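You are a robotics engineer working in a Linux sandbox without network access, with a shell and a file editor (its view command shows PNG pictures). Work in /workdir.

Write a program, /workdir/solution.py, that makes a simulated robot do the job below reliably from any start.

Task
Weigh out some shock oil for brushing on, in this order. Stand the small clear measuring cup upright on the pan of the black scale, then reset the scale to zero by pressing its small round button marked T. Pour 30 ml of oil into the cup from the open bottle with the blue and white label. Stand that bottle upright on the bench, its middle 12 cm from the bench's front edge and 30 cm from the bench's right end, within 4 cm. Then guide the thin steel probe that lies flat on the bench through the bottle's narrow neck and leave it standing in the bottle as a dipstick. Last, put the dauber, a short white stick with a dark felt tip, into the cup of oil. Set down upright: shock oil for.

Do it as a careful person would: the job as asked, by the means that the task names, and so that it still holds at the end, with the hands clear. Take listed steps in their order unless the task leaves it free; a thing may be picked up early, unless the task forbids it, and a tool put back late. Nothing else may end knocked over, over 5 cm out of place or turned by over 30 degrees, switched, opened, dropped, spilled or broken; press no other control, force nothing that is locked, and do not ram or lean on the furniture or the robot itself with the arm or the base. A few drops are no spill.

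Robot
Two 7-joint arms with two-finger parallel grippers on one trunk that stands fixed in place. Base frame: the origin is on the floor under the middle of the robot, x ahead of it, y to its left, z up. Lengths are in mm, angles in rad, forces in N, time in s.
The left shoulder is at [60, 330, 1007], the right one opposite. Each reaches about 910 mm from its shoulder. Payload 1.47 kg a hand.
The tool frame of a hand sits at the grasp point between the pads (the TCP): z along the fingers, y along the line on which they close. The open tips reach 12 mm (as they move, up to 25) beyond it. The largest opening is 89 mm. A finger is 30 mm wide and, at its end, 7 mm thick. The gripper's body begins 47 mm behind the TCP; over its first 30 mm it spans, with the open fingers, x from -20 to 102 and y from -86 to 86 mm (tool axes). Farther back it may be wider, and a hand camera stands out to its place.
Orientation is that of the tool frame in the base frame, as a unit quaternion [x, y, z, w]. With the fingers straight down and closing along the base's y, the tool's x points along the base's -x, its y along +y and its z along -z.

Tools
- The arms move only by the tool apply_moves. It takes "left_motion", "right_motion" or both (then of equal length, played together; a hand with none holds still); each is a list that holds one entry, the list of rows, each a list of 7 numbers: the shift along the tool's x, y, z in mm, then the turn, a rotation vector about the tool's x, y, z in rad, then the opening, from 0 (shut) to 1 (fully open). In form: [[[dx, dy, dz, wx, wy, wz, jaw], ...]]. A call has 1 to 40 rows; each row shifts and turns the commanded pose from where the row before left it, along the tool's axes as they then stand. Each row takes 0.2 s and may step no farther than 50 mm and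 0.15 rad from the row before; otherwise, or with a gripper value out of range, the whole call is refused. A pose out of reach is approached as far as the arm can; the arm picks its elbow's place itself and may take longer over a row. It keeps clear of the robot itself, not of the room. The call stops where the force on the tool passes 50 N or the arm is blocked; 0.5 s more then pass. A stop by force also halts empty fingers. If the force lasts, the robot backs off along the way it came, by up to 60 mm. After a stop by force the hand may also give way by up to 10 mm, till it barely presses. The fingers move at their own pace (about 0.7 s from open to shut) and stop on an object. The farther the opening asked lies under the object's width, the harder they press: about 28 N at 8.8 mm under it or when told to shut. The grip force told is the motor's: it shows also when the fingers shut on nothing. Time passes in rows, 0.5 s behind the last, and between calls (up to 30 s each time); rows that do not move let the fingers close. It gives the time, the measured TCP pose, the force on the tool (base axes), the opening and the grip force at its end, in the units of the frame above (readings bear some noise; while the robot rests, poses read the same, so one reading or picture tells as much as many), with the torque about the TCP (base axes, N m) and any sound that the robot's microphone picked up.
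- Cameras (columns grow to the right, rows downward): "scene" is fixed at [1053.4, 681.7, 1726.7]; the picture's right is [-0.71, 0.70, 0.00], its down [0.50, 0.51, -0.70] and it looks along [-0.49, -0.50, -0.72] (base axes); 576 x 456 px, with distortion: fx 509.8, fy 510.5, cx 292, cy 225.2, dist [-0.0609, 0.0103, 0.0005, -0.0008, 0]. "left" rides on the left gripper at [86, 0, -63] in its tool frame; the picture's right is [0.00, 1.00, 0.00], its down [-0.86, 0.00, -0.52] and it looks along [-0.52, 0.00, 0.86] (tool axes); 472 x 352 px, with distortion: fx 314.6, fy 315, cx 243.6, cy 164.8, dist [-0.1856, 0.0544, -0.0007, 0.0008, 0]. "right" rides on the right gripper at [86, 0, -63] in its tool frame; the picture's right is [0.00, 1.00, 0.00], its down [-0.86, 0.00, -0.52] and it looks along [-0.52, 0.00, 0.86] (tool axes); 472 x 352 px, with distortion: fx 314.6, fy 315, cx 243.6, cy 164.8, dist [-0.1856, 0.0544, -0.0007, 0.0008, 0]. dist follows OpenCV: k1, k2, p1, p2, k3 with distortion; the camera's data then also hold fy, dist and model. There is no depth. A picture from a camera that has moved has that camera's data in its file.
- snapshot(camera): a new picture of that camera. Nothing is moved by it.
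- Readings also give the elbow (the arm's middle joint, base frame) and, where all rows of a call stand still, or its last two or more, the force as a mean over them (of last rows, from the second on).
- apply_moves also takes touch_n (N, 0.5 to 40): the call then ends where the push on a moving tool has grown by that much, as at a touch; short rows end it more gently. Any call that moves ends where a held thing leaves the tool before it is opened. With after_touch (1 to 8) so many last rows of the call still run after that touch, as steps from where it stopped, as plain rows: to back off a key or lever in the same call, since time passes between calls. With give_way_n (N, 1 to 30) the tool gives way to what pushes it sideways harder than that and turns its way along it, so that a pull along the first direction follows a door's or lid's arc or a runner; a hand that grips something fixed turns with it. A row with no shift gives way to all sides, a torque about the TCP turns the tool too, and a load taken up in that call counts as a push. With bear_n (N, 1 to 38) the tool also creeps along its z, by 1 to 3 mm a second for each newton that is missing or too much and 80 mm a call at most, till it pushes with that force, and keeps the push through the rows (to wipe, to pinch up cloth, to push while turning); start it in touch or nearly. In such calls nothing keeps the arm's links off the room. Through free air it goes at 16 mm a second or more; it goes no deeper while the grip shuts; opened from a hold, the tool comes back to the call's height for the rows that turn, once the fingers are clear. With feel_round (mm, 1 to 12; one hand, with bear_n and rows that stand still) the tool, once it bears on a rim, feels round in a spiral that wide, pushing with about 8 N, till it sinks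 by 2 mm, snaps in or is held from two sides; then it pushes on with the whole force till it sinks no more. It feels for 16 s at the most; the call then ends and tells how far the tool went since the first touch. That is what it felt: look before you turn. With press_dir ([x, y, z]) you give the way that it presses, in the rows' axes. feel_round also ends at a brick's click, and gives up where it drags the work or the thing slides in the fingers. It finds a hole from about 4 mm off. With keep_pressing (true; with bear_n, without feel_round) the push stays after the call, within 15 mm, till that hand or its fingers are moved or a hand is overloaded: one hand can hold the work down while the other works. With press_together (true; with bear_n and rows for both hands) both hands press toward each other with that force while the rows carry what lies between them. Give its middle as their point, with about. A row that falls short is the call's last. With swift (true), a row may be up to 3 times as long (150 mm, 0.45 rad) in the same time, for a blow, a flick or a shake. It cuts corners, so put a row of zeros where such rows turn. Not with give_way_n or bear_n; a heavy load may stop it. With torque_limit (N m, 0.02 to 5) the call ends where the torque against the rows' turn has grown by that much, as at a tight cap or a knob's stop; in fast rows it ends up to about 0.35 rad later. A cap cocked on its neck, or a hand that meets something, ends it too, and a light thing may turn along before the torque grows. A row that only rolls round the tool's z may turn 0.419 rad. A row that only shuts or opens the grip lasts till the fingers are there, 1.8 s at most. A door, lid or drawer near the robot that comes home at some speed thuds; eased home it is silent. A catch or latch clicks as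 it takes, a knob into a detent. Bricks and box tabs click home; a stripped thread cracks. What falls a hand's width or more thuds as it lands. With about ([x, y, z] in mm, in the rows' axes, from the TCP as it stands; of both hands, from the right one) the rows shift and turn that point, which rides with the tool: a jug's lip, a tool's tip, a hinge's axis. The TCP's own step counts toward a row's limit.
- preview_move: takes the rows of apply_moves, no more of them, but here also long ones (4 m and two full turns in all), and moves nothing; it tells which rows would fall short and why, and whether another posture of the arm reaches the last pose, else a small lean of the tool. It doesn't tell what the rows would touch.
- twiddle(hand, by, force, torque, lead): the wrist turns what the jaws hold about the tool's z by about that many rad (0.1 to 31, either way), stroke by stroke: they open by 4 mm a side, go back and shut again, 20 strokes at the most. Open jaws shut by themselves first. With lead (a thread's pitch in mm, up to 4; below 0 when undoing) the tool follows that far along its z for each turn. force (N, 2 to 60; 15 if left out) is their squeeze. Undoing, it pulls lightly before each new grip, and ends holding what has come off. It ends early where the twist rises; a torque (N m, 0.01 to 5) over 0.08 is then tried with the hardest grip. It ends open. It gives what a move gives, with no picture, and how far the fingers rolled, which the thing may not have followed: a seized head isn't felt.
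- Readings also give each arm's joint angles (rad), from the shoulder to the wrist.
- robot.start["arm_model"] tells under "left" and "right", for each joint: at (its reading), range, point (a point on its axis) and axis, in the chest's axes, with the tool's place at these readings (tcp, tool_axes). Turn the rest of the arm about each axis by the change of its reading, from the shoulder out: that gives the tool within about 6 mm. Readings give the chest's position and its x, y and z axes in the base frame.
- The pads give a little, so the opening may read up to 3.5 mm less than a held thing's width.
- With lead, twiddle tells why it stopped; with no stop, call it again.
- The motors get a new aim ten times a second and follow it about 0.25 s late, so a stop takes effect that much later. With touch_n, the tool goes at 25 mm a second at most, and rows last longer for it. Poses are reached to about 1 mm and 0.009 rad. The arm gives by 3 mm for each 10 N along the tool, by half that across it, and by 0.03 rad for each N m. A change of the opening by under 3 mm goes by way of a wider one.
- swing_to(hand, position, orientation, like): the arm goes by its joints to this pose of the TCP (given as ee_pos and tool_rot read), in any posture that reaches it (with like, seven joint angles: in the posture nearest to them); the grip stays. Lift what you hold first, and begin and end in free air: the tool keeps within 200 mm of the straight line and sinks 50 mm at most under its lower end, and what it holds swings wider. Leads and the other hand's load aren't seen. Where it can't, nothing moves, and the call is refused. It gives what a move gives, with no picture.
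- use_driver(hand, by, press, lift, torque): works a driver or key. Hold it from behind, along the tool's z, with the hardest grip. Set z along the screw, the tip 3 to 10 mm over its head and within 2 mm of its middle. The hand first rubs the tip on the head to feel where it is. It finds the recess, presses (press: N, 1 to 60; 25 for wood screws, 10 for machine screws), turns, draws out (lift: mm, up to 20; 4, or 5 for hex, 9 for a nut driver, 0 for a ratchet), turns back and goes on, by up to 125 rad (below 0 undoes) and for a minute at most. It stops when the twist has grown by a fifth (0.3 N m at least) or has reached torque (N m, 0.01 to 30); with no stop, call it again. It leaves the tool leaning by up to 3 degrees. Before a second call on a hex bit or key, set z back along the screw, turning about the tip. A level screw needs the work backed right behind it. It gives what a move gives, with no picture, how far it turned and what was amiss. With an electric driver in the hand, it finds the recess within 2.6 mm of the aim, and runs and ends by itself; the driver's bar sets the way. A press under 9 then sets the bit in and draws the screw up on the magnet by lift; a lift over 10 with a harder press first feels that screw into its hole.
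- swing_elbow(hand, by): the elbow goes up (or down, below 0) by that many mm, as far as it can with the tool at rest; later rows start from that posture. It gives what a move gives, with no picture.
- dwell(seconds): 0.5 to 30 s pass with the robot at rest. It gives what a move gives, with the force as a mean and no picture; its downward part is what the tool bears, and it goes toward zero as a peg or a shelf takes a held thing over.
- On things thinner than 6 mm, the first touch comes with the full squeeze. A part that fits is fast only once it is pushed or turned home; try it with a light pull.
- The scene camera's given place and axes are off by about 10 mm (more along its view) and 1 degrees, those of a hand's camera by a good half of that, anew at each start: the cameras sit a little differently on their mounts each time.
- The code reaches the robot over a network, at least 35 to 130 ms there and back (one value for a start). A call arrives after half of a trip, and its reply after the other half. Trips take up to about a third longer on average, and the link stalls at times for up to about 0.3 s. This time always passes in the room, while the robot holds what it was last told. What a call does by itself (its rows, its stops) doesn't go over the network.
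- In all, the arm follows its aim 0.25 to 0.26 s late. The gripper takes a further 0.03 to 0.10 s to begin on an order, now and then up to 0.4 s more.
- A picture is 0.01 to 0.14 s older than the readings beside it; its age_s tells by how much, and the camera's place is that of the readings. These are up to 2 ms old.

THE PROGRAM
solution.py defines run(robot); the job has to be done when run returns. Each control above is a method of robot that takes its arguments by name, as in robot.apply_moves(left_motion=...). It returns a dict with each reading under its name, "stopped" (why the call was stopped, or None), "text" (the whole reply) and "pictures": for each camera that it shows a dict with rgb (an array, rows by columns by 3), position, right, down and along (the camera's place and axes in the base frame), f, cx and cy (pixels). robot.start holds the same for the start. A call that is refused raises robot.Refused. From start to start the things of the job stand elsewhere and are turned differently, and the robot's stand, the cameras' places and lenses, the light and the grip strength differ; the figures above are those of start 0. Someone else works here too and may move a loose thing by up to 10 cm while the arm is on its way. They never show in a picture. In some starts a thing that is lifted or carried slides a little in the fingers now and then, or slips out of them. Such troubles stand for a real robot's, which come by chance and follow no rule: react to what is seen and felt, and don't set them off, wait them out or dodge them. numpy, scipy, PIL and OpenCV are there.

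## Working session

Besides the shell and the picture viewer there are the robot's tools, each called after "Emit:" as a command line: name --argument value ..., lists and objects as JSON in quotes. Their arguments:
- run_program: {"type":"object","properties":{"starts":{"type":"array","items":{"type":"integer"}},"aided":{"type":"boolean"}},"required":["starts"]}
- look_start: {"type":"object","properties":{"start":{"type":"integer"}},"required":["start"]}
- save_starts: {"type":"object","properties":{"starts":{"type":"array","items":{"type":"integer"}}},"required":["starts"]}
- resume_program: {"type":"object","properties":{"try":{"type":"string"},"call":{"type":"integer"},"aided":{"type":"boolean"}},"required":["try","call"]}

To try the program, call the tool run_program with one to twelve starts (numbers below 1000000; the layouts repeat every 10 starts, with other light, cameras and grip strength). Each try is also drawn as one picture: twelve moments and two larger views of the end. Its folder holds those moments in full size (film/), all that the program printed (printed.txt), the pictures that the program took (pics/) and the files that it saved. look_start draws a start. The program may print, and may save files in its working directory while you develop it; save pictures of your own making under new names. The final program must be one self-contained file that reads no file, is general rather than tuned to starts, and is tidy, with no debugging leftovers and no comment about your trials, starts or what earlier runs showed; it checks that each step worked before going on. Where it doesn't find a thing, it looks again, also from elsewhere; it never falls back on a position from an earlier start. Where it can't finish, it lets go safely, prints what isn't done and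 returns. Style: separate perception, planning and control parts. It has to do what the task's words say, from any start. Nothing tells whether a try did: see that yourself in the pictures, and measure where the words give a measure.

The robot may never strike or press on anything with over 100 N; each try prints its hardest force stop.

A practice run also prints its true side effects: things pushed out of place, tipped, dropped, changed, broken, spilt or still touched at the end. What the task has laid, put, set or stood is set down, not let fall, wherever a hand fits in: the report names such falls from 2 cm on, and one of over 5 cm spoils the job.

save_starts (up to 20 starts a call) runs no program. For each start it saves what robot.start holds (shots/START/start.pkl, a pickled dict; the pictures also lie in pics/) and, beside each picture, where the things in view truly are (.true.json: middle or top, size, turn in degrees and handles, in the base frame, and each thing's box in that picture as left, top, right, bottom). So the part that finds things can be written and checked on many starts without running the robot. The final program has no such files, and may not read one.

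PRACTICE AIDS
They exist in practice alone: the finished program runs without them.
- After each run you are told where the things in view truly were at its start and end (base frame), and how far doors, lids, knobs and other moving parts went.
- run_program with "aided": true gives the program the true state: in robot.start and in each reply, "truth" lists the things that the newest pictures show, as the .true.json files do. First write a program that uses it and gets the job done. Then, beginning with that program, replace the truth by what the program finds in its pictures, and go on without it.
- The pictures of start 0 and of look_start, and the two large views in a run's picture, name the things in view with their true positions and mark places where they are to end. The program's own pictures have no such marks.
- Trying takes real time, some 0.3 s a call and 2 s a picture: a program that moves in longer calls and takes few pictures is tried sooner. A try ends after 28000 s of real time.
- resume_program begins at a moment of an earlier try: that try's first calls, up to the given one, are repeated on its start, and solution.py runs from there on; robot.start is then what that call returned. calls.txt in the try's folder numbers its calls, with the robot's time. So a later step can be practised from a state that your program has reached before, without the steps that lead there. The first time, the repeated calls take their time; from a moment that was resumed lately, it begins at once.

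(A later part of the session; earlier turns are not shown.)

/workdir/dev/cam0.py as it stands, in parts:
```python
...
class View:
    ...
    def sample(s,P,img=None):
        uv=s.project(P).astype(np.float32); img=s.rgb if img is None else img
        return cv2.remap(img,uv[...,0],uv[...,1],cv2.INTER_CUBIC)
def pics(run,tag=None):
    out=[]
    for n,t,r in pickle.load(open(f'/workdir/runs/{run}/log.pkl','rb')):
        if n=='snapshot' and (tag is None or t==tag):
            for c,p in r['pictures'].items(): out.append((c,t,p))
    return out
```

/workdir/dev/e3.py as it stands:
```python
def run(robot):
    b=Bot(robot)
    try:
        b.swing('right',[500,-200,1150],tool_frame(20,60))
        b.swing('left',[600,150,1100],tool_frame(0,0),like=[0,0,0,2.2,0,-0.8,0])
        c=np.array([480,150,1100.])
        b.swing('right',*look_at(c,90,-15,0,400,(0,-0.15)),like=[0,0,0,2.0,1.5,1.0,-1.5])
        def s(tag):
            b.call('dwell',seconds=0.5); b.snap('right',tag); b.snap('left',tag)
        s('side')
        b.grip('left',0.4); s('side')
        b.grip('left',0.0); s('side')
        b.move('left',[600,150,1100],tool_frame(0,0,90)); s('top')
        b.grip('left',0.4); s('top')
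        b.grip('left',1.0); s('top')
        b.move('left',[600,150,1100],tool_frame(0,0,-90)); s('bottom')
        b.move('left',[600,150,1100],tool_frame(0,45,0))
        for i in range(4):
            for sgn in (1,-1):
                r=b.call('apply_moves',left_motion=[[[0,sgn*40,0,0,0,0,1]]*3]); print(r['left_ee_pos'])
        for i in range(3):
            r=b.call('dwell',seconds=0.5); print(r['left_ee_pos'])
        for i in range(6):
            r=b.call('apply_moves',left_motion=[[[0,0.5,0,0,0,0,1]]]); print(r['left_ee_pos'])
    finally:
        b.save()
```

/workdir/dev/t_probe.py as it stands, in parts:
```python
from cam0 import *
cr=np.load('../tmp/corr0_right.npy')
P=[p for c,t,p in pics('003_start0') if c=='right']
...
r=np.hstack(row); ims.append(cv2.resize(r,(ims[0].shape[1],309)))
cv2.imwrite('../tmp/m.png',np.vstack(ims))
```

Emit:
run_program --starts '[0]' --aided true

```text
start 0: the program ran to its end; ended at 50 s after 48 calls; force stops 0; side effects: none; picture: runs/005_start0/film.png
truly, at the start (base frame, mm): measuring cup middle [692.0, 233.0, 885.0], turned 98.0 degrees; kitchen scale pan top [638.0, 0.0, 878.0], turned -90.0 degrees; kitchen scale tare button middle [534.0, -55.0, 879.0], slid to -0.0 (shut 0.0, open 2.0); shock oil bottle middle [581.0, 236.0, 909.0], turned -122.0 degrees; bench front top [605.0, 100.0, 860.0], turned -90.0 degrees; steel probe middle [575.0, -320.0, 863.0], turned -90.0 degrees; shock oil top [581.0, 236.0, 864.0], turned -122.0 degrees; felt dauber middle [492.0, 402.0, 895.0], turned -155.0 degrees; kitchen scale middle [620.0, 0.0, 869.0], turned -90.0 degrees
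truly, at the end (base frame, mm): measuring cup middle [692.0, 233.0, 885.0], turned 98.0 degrees; kitchen scale pan top [638.0, 0.0, 878.0], turned -90.0 degrees; kitchen scale tare button middle [534.0, -55.0, 879.0], slid to -0.0 (shut 0.0, open 2.0); shock oil bottle middle [581.0, 236.0, 909.0], turned -122.0 degrees; bench front top [605.0, 100.0, 860.0], turned -90.0 degrees; steel probe middle [575.0, -320.0, 863.0], turned -90.0 degrees; shock oil top [581.0, 236.0, 864.0], turned -122.0 degrees; felt dauber middle [492.0, 402.0, 895.0], turned -155.0 degrees; kitchen scale middle [620.0, 0.0, 869.0], turned -90.0 degrees; tin of tyre dressing middle [770.0, 100.0, 864.0], turned -90.0 degrees; spare wheel middle [795.0, 35.0, 873.0], turned -90.0 degrees; block of solder cups middle [818.0, 208.0, 872.0], turned -76.0 degrees; oil bottle cap middle [770.0, 330.0, 867.0], turned -90.0 degrees; steering wheel of the transmitter middle [811.0, -218.0, 1016.0], turned to -0.0 degrees (shut 0.0, open 35.0); transmitter switch middle [822.0, -161.0, 1000.0], slid to 0.0 (shut 0.0, open 8.0); sponge middle [770.0, -253.0, 876.0]
truly, parts that move: kitchen scale tare button slides from 0 (shut) to 2 (open) mm: -0 at the start, -0 to -0 on the way, -0 at the end; steering wheel of the transmitter turns from 0 (shut) to 35 (open) degrees: -0 at the start, -0 to -0 on the way, -0 at the end; throttle trigger slides from 0 (shut) to 12 (open) mm: -0 at the start, -0 to -0 on the way, -0 at the end; battery hatch turns from 0 (shut) to 150 (open) degrees: -0 at the start, -0 to -0 on the way, -0 at the end; transmitter switch slides from 0 (shut) to 8 (open) mm: 0 at the start, 0 to 0 on the way, 0 at the end

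17 snapshot top real 0.9 t None stopped None pics ['right']
18 snapshot top real 0.7 t None stopped None pics ['left']
19 apply_moves None real 1.4 t 21.6 stopped None pics []
   gap 35.9 0.2
20 dwell None real 1.3 t 22.6 stopped None pics []
21 snapshot top real 1.0 t None stopped None pics ['right']
22 snapshot top real 0.6 t None stopped None pics ['left']
23 apply_moves None real 1.2 t 23.9 stopped None pics []
   gap 88.9 0.1
24 dwell None real 1.0 t 24.9 stopped None pics []
25 snapshot top real 1.2 t None stopped None pics ['right']
26 snapshot top real 0.6 t None stopped None pics ['left']
27 apply_moves None real 6.0 t 30.1 stopped None pics []
   err [-0.4 -0.3  0.3] [-0.005 -0.001 -0.003] q [-1.562, -1.792, 1.08, 2.438, -0.611, -0.956, -2.538] F [0.7, -0.4, -0.1] gap 88.9
28 dwell None real 1.8 t 31.2 stopped None pics []
29 snapshot bottom real 0.8 t None stopped None pics ['right']
30 snapshot bottom real 0.6 t None stopped None pics ['left']
31 apply_moves None real 2.8 t 33.5 stopped None pics []
   err [ 1.6 -2.1 -0.5] [-0.2532  0.265  -0.634 ] q [-2.08, -1.747, 0.721, 2.016, -0.843, -1.651, -3.061] F [0.3, 0.4, -0.2] gap 88.9
32 apply_moves None real 1.3 t 34.6 stopped None pics []
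[620.7, 55.0, 1171.7]
33 apply_moves None real 1.6 t 36.0 stopped None pics []
[600.2, 150.4, 1099.1]
34 apply_moves None real 2.1 t 37.1 stopped None pics []
[621.7, 56.5, 1172.8]
35 apply_moves None real 1.4 t 38.3 stopped None pics []
[601.6, 149.9, 1100.5]
36 apply_moves None real 1.4 t 39.4 stopped None pics []
[622.1, 56.4, 1173.6]
37 apply_moves None real 1.3 t 40.5 stopped None pics []
[601.2, 146.9, 1100.5]
38 apply_moves None real 1.5 t 41.7 stopped None pics []
[620.7, 56.8, 1173.4]
39 apply_moves None real 1.9 t 42.8 stopped None pics []
[599.8, 147.8, 1099.6]
40 dwell None real 1.1 t 43.9 stopped None pics []
[600.0, 147.9, 1099.6]
41 dwell None real 1.1 t 44.9 stopped None pics []
[599.9, 147.9, 1099.6]
42 dwell None real 1.1 t 45.9 stopped None pics []
[599.9, 147.9, 1099.6]
43 apply_moves None real 0.9 t 46.7 stopped None pics []
[599.9, 147.9, 1099.6]
44 apply_moves None real 1.0 t 47.4 stopped None pics []
[600.6, 146.9, 1100.8]
45 apply_moves None real 1.5 t 48.1 stopped None pics []
[600.6, 146.9, 1100.8]
46 apply_moves None real 0.8 t 48.9 stopped None pics []
[601.4, 146.5, 1100.6]
47 apply_moves None real 0.9 t 49.6 stopped None pics []
[601.3, 146.4, 1101.8]
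48 apply_moves None real 1.0 t 50.4 stopped None pics []
[602.1, 145.7, 1101.6]
```

```bash
cd /workdir/dev && cat > t_hand.py <<'EOF'
from cam0 import *
cr=np.load('../tmp/corr0_right.npy')
log=pickle.load(open('/workdir/runs/005_start0/log.pkl','rb'))
ims=[]; s=2.6
for i,(n,t,r) in enumerate(log):
    if n=='dwell': p=np.array(r['left_ee_pos']); R=Rot.from_quat(r['left_tool_rot']).as_matrix()
    if n=='snapshot' and 'right' in r['pictures']:
        v=View(r['pictures']['right'],cr)
        if not ims: print((v.p-p)@R)
        zs=np.arange(-280,40,1/s); a=np.arange(120,-100,-1/s); Z,A=np.meshgrid(zs,a)
        L=np.stack([A,0*A,Z],-1) if t=='side' else np.stack([0*A,A,Z],-1)
        im=v.sample(p+L@R.T)[...,::-1].copy()
        for z in range(-280,40,20):
            cv2.putText(im,str(z),(int((z+280)*s)-8,12),0,0.35,(0,0,255),1)
            for x in range(-100,120,20): cv2.circle(im,(int((z+280)*s),int((120-x)*s)),1,(0,0,255),-1)
        for x in range(-100,120,20): cv2.putText(im,str(x),(0,int((120-x)*s)),0,0.35,(0,0,255),1)
        ims.append(im)
cv2.imwrite('../tmp/m.png',np.vstack([np.hstack([ims[0],ims[2]]),np.hstack([ims[3],ims[4]]),np.hstack([ims[5],ims[6]])]))
EOF
python3 t_hand.py
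```

```text
[  48.28563882  391.58222514 -117.33857448]
```

View /workdir/tmp/m.png

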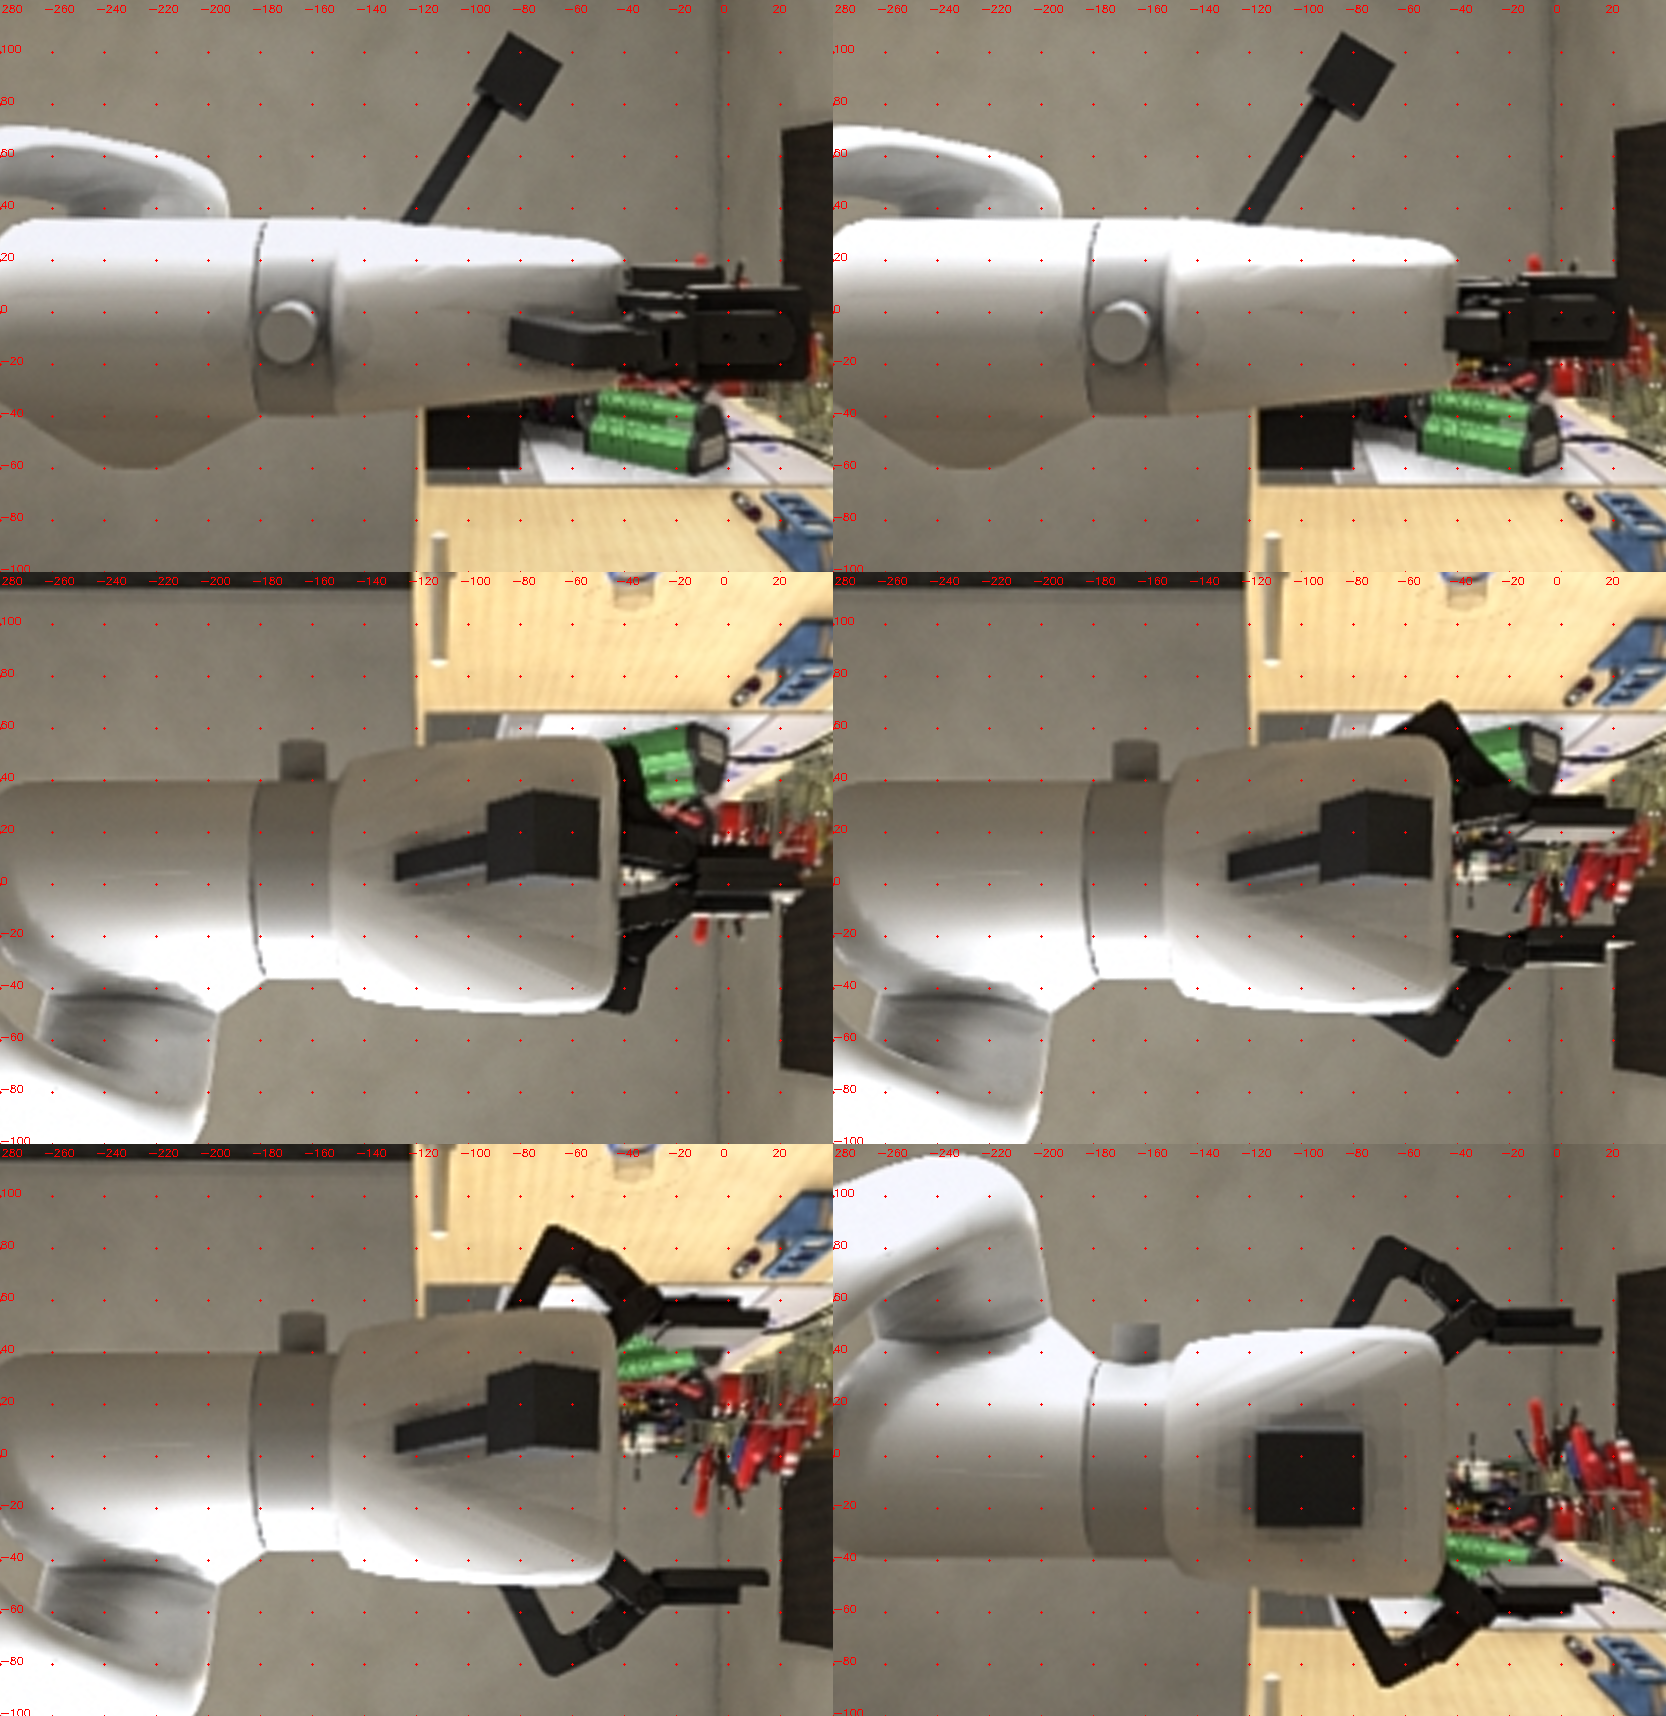

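```bash
cd /workdir/dev && cat > src/00_head.py <<'EOF'
"""Weigh out 30 ml of shock oil, then stand the probe in the bottle and the dauber in the cup.

The file has five parts: models of the things, perception, planning, control, and the job.
Lengths are in mm, forces in N, and angles in radians unless a name says degrees.
A pose is a 4 x 4 matrix in the robot's base frame.
"""
import itertools
from dataclasses import dataclass

import cv2
import numpy as np
from scipy import ndimage
from scipy.optimize import least_squares, minimize
from scipy.spatial import cKDTree
from scipy.spatial.transform import Rotation

UP = np.array([0.0, 0.0, 1.0])
HANDS = ("left", "right")


class Trouble(Exception):
    """A step did not work out."""


# ======================================================================================
# Geometry
# ======================================================================================

def unit(vector):
    vector = np.asarray(vector, float)
    return vector / np.linalg.norm(vector, axis=-1, keepdims=True)


def heading(angle):
    return np.array([np.cos(angle), np.sin(angle), 0.0])


def bearing(vector):
    return np.arctan2(vector[1], vector[0])


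def turn(rotation_vector):
    return cv2.Rodrigues(np.asarray(rotation_vector, float))[0]


def turn_between(first, second):
    """Rotation vector, in the axes of `first`, that leads from one rotation to another."""
    return Rotation.from_matrix(first[:3, :3].T @ second[:3, :3]).as_rotvec()


def make_pose(position, rotation=np.eye(3)):
    pose = np.eye(4)
    pose[:3, :3], pose[:3, 3] = rotation, position
    return pose


def shifted(pose, shift):
    return make_pose(pose[:3, 3] + shift, pose[:3, :3])


def carry(pose, points):
    """Points given in the frame `pose`, expressed in that frame's parent."""
    return np.asarray(points, float) @ pose[:3, :3].T + pose[:3, 3]


def tool_axes(yaw, pitch, roll=0.0):
    """Fingers along `yaw`, dipping by `pitch`; without roll the hand's camera is on top."""
    along = np.cos(pitch) * heading(yaw) - np.sin(pitch) * UP
    top = np.sin(pitch) * heading(yaw) + np.cos(pitch) * UP
    return np.column_stack([top, np.cross(along, top), along]) @ turn([0, 0, roll])


def steps_between(start, goal, step, angle):
    """Poses on the straight way from `start` (left out) to `goal`."""
    shift, spin = goal[:3, 3] - start[:3, 3], turn_between(start, goal)
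    count = max(1, int(np.ceil(max(np.linalg.norm(shift) / step, np.linalg.norm(spin) / angle) - 1e-9)))
    return [make_pose(start[:3, 3] + shift * share, start[:3, :3] @ turn(spin * share))
            for share in np.arange(1, count + 1) / count]


EOF
cat > src/30_kin.py <<'EOF'
class Chain:
    """Kinematics of one arm, from the model that the robot hands out."""

    def __init__(self, model, chest):
        self.points = carry(chest, model["point"])
        self.axes = unit(np.array(model["axis"]) @ chest[:3, :3].T)
        self.at = np.array(model["at"])
        self.low, self.high = np.array(model["range"]).T
        self.tool = chest @ make_pose(model["tcp"], np.array(model["tool_axes"]).T)
        self.shoulder = self.points[0]

    def forward(self, joints):
        """The tool's pose, and a point on and the direction of each joint's axis."""
        rotation, shift = np.eye(3), np.zeros(3)
        points, axes = np.empty((7, 3)), np.empty((7, 3))
        for i, change in enumerate(joints - self.at):
            points[i], axes[i] = rotation @ self.points[i] + shift, rotation @ self.axes[i]
            rotation = rotation @ turn(self.axes[i] * change)
            shift = points[i] - rotation @ self.points[i]
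        return make_pose(shift, rotation) @ self.tool, points, axes

    def solve(self, pose, joints, rounds=12, settle=0):
        """Joint angles for `pose` near `joints`, or None. `settle` rounds ease the wrist and elbow."""
        joints = np.array(joints, float)
        for i in range(rounds + settle):
            tool, points, axes = self.forward(joints)
            error = np.r_[(pose[:3, 3] - tool[:3, 3]) / 300,
                          cv2.Rodrigues(pose[:3, :3] @ tool[:3, :3].T)[0].ravel()]
            size = np.linalg.norm(error)
            if size < 2e-3 and i >= settle:
                return joints
            jacobian = np.vstack([np.cross(axes, tool[:3, 3] - points).T / 300, axes.T])
            inverse = jacobian.T @ np.linalg.inv(jacobian @ jacobian.T + (1e-4 + 0.05 * size) * np.eye(6))
            step = inverse @ error
            if i < settle:
                ease = -joints * EASE
                step += ease - inverse @ (jacobian @ ease)
            joints = np.clip(joints + step / max(1.0, 2 * np.abs(step).max()), self.low, self.high)
        return None
EOF
cat > t_kin.py <<'EOF'
exec(open('src/00_head.py').read()); EASE=np.array([0,0,.4,0,.2,0,0.05]); exec(open('src/30_kin.py').read())
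import pickle,time
np.set_printoptions(precision=2,suppress=True,linewidth=200)
for run in ('002_start0','003_start0','004_start0'):
    log=pickle.load(open(f'../runs/{run}/log.pkl','rb')); st=log[0][2]
    ch={h:Chain(st['arm_model'][h],make_pose(st['chest position'],np.array(st['chest axes']).T)) for h in HANDS}
    last=st
    P=lambda r,h: make_pose(r[h+'_ee_pos'],Rotation.from_quat(r[h+'_tool_rot']).as_matrix())
    for n,t,r in log[1:]:
        if 'left_ee_pos' not in r: continue
        for h in HANDS:
            a,b=P(last,h),P(r,h)
            if n=='apply_moves' and np.abs(a-b).max()>8:
                q=np.array(last[h+'_joint angles'])
                for p in steps_between(a,b,25,.08):
                    q=ch[h].solve(p,q)
                    if q is None: break
                qq=np.array(r[h+'_joint angles']); T,pts,ax=ch[h].forward(qq)
                print(h[0],'fk',T[:3,3]-b[:3,3],'real',qq,'mine',q,'elb',pts[3]-pts[0], None if q is None else ch[h].forward(q)[1][3]-pts[0])
        last=r
EOF
python3 t_kin.py
```

```text
r fk [-0.01  0.26  0.05] real [ 0.79 -0.14 -0.45  1.79 -0.06  1.48 -2.79] mine [ 0.81 -0.14 -0.46  1.79 -0.06  1.48 -2.79] elb [ 20.49 -11.84 296.75] [ 20.64 -12.44 296.71]
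r fk [-0.51 -0.43 -0.29] real [-0.33  0.21  0.37  1.94 -0.09  1.01 -3.06] mine None elb [108.82 -16.86 276.57] None
r fk [ 0.14 -0.42 -0.13] real [ 0.1   0.44  0.51  1.63 -0.24  1.14 -2.46] mine [ 0.1   0.44  0.51  1.63 -0.24  1.14 -2.46] elb [162.71  42.7  245.6 ] [162.63  42.77 245.64]
r fk [-0.26 -0.01  0.17] real [-0.16 -0.13  0.42  1.79  0.06  1.47 -2.89] mine [-0.17 -0.13  0.43  1.79  0.06  1.47 -2.89] elb [ 11.78  19.81 296.79] [ 11.87  20.09 296.77]
l fk [ 0.31  0.85 -0.43] real [ 0.05 -0.39  0.55  2.87  0.94 -0.46 -0.4 ] mine [ 0.03 -0.4   0.57  2.88  0.93 -0.45 -0.39] elb [-72.56 -23.79 287.73] [-74.88 -25.65 286.98]
l fk [ 0.22 -0.17  0.05] real [-1.31 -0.4   1.39  2.1   0.49  0.81 -0.15] mine [-1.31 -0.4   1.39  2.1   0.49  0.81 -0.15] elb [  22.86 -115.52  273.41] [  22.42 -114.91  273.71]
l fk [ 0.26 -0.63  0.43] real [-2.09 -0.57  2.01  1.63  0.61  0.95 -0.2 ] mine [-2.09 -0.57  2.02  1.63  0.6   0.94 -0.19] elb [ 129.36 -131.14  233.86] [ 129.18 -129.76  234.72]
r fk [-0.05 -0.56  0.06] real [-2.   -0.29  2.    2.21  0.51  0.51 -0.34] mine [-2.02 -0.28  2.03  2.21  0.47  0.5  -0.32] elb [ 86.77  75.66 274.52] [ 86.68  71.28 275.71]
r fk [ 0.34 -0.66  0.32] real [-1.35 -0.26  1.92  2.26  0.32  0.29  0.01] mine [-1.35 -0.26  1.92  2.26  0.33  0.29  0.  ] elb [ 28.54  99.66 279.04] [ 28.48  99.92 278.96]
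r fk [ 0.42 -0.87  0.21] real [-0.04 -0.39  0.22  2.52  1.87  0.94 -2.14] mine [-0.17 -0.4   0.33  2.52  1.88  0.99 -2.12] elb [-63.1   14.17 290.58] [-65.27  28.38 289.05]
l fk [0.01 0.05 0.  ] real [-0.15 -0.05  0.59  2.69  0.62 -0.7  -0.28] mine [-0.17 -0.05  0.61  2.69  0.63 -0.69 -0.29] elb [ 33.8  -24.45 294.76] [ 33.41 -24.88 294.77]
l fk [-0.04  0.3   0.05] real [-1.07 -0.38  1.22  2.27  0.5   0.52 -0.15] mine [-0.45  0.36  0.94  1.66  2.48 -0.85 -2.41] elb [  -0.91 -103.57  279.1 ] [137.28  18.58 263.5 ]
l fk [0.26 0.36 0.29] real [-1.94 -0.31  2.12  2.13  0.54  0.1  -0.21] mine [-1.95 -0.3   2.13  2.13  0.5   0.1  -0.17] elb [ 83.22 -91.85 270.66] [ 83.47 -88.7  271.63]
l fk [ 0.44 -0.1   0.52] real [-0.58 -0.44  0.5   2.64  1.26  0.24 -1.19] mine [-0.48 -0.43  0.41  2.65  1.2   0.2  -1.15] elb [-56.37 -66.76 284.58] [-58.61 -54.11 286.81]
r fk [ 0.2  -0.03  0.77] real [-0.3  -0.84  0.83  2.52  0.97  0.69 -0.57] mine [-0.3  -0.84  0.83  2.52  0.97  0.69 -0.57] elb [-174.23   95.43  221.71] [-174.13   95.15  221.9 ]
r fk [ 0.25 -0.    0.36] real [-0.26 -0.25  0.65  2.76  2.15  0.84 -2.5 ] mine [-0.21 -0.24  0.6   2.75  2.15  0.82 -2.51] elb [-23.54  39.12 294.16] [-21.46  34.58 294.89]
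r fk [ 0.7  -1.08  0.03] real [ 0.24  0.27  0.72  1.87  2.35 -0.88 -1.76] mine [ 0.17  0.3   0.82  1.87  2.31 -0.91 -1.73] elb [105.62  61.84 271.36] [111.76  57.77 269.8 ]
r fk [ 0.12 -0.08 -0.04] real [-0.21  1.25  1.89  1.66  1.6  -1.65 -3.06] mine None elb [277.33  -7.7  107.9 ] None
r fk [-0.24  0.24  0.34] real [-0.21  0.86  1.57  1.58  1.87 -1.23 -1.18] mine [-0.15  1.22  1.88  1.59  1.5  -1.57 -1.13] elb [228.97   4.61 190.18] [274.64   9.08 114.48]
r fk [-0.09  0.36  0.24] real [ 0.41  0.35 -0.07  3.01 -0.17 -1.52 -0.01] mine [-0.79  0.8   1.19  3.03 -0.02 -1.45 -0.77] elb [137.51  56.67 257.87] [ 191.81 -126.02  189.58]
r fk [-0.29 -0.38 -0.7 ] real [ 0.34  0.16 -0.05  2.49 -0.89 -1.06  0.39] mine [ 0.35  0.16 -0.06  2.49 -0.89 -1.06  0.39] elb [ 94.01  30.41 280.81] [ 93.98  30.99 280.76]
r fk [ 0.14  0.01 -0.24] real [ 0.51  0.74  0.05  2.14 -0.53 -1.31  0.1 ] mine [ 0.49  0.74  0.07  2.14 -0.53 -1.3   0.09] elb [205.57 117.35 180.52] [207.04 114.14 180.9 ]
r fk [-0.28 -0.23  0.16] real [-0.3  -0.21  0.33  1.86 -2.88 -0.98  2.74] mine [-0.18 -0.2   0.24  1.86 -2.91 -0.98  2.78] elb [ -6.23  19.96 296.95] [ -5.84  13.69 297.32]
l fk [ 0.07  0.64 -0.18] real [-0.26 -0.78  0.83  2.5   0.9   0.64 -0.5 ] mine [-0.26 -0.79  0.83  2.5   0.91  0.64 -0.51] elb [-166.13  -83.21  232.59] [-166.43  -83.98  232.1 ]
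l fk [0.51 0.39 0.31] real [-0.11  0.04  0.27  2.48  1.87  0.82 -2.49] mine [-0.13  0.04  0.29  2.48  1.87  0.82 -2.49] elb [ 64.03  -6.8  290.65] [ 64.16  -6.61 290.62]
l fk [ 0.07 -0.15  0.2 ] real [ 2.22  1.04 -1.64  2.03  0.92  0.89  0.28] mine None elb [-109.11 -231.46  152.09] None
l fk [-0.73 -0.13 -0.47] real [ 2.12  0.85 -1.78  2.05  1.01  1.1   0.53] mine [ 2.12  0.85 -1.78  2.05  1.01  1.1   0.53] elb [ -68.46 -208.28  201.36] [ -67.96 -207.84  201.98]
l fk [0.39 0.23 0.67] real [ 2.21  0.41 -1.67  2.12  0.66  0.61 -1.4 ] mine [ 2.21  0.41 -1.67  2.12  0.66  0.61 -1.4 ] elb [ -25.45 -121.99  270.34] [ -25.41 -121.55  270.54]
l fk [-0.42 -0.23 -0.55] real [ 2.88  1.32 -1.49  2.71  3.05  0.33 -1.6 ] mine None elb [-261.94 -123.57   68.77] None
l fk [0.27 0.26 0.03] real [ 2.62  0.92 -2.21  2.66  2.12  0.12 -1.42] mine [ 2.67  0.85 -2.26  2.62  2.24  0.06 -1.59] elb [-163.76 -143.07  203.29] [-158.54 -126.58  217.84]
l fk [ 0.02 -0.12  0.62] real [ 1.9   1.2  -1.52  2.48  2.81  0.51 -1.62] mine [ 1.89  1.18 -1.52  2.47  2.82  0.5  -1.65] elb [ -38.4  -276.74  102.74] [ -36.62 -274.17  110.01]
l fk [0.05 0.19 0.16] real [ 2.72  1.03 -2.39  2.83  1.92  0.19 -1.33] mine [ 2.71  1.04 -2.38  2.83  1.91  0.2  -1.31] elb [-196.29 -126.3   184.74] [-196.61 -130.25  181.64]
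l fk [-0.23  0.19 -0.41] real [ 2.25  0.12 -2.68  3.15  2.7   1.48 -3.05] mine None elb [ 26.32  -4.39 296.48] None
```

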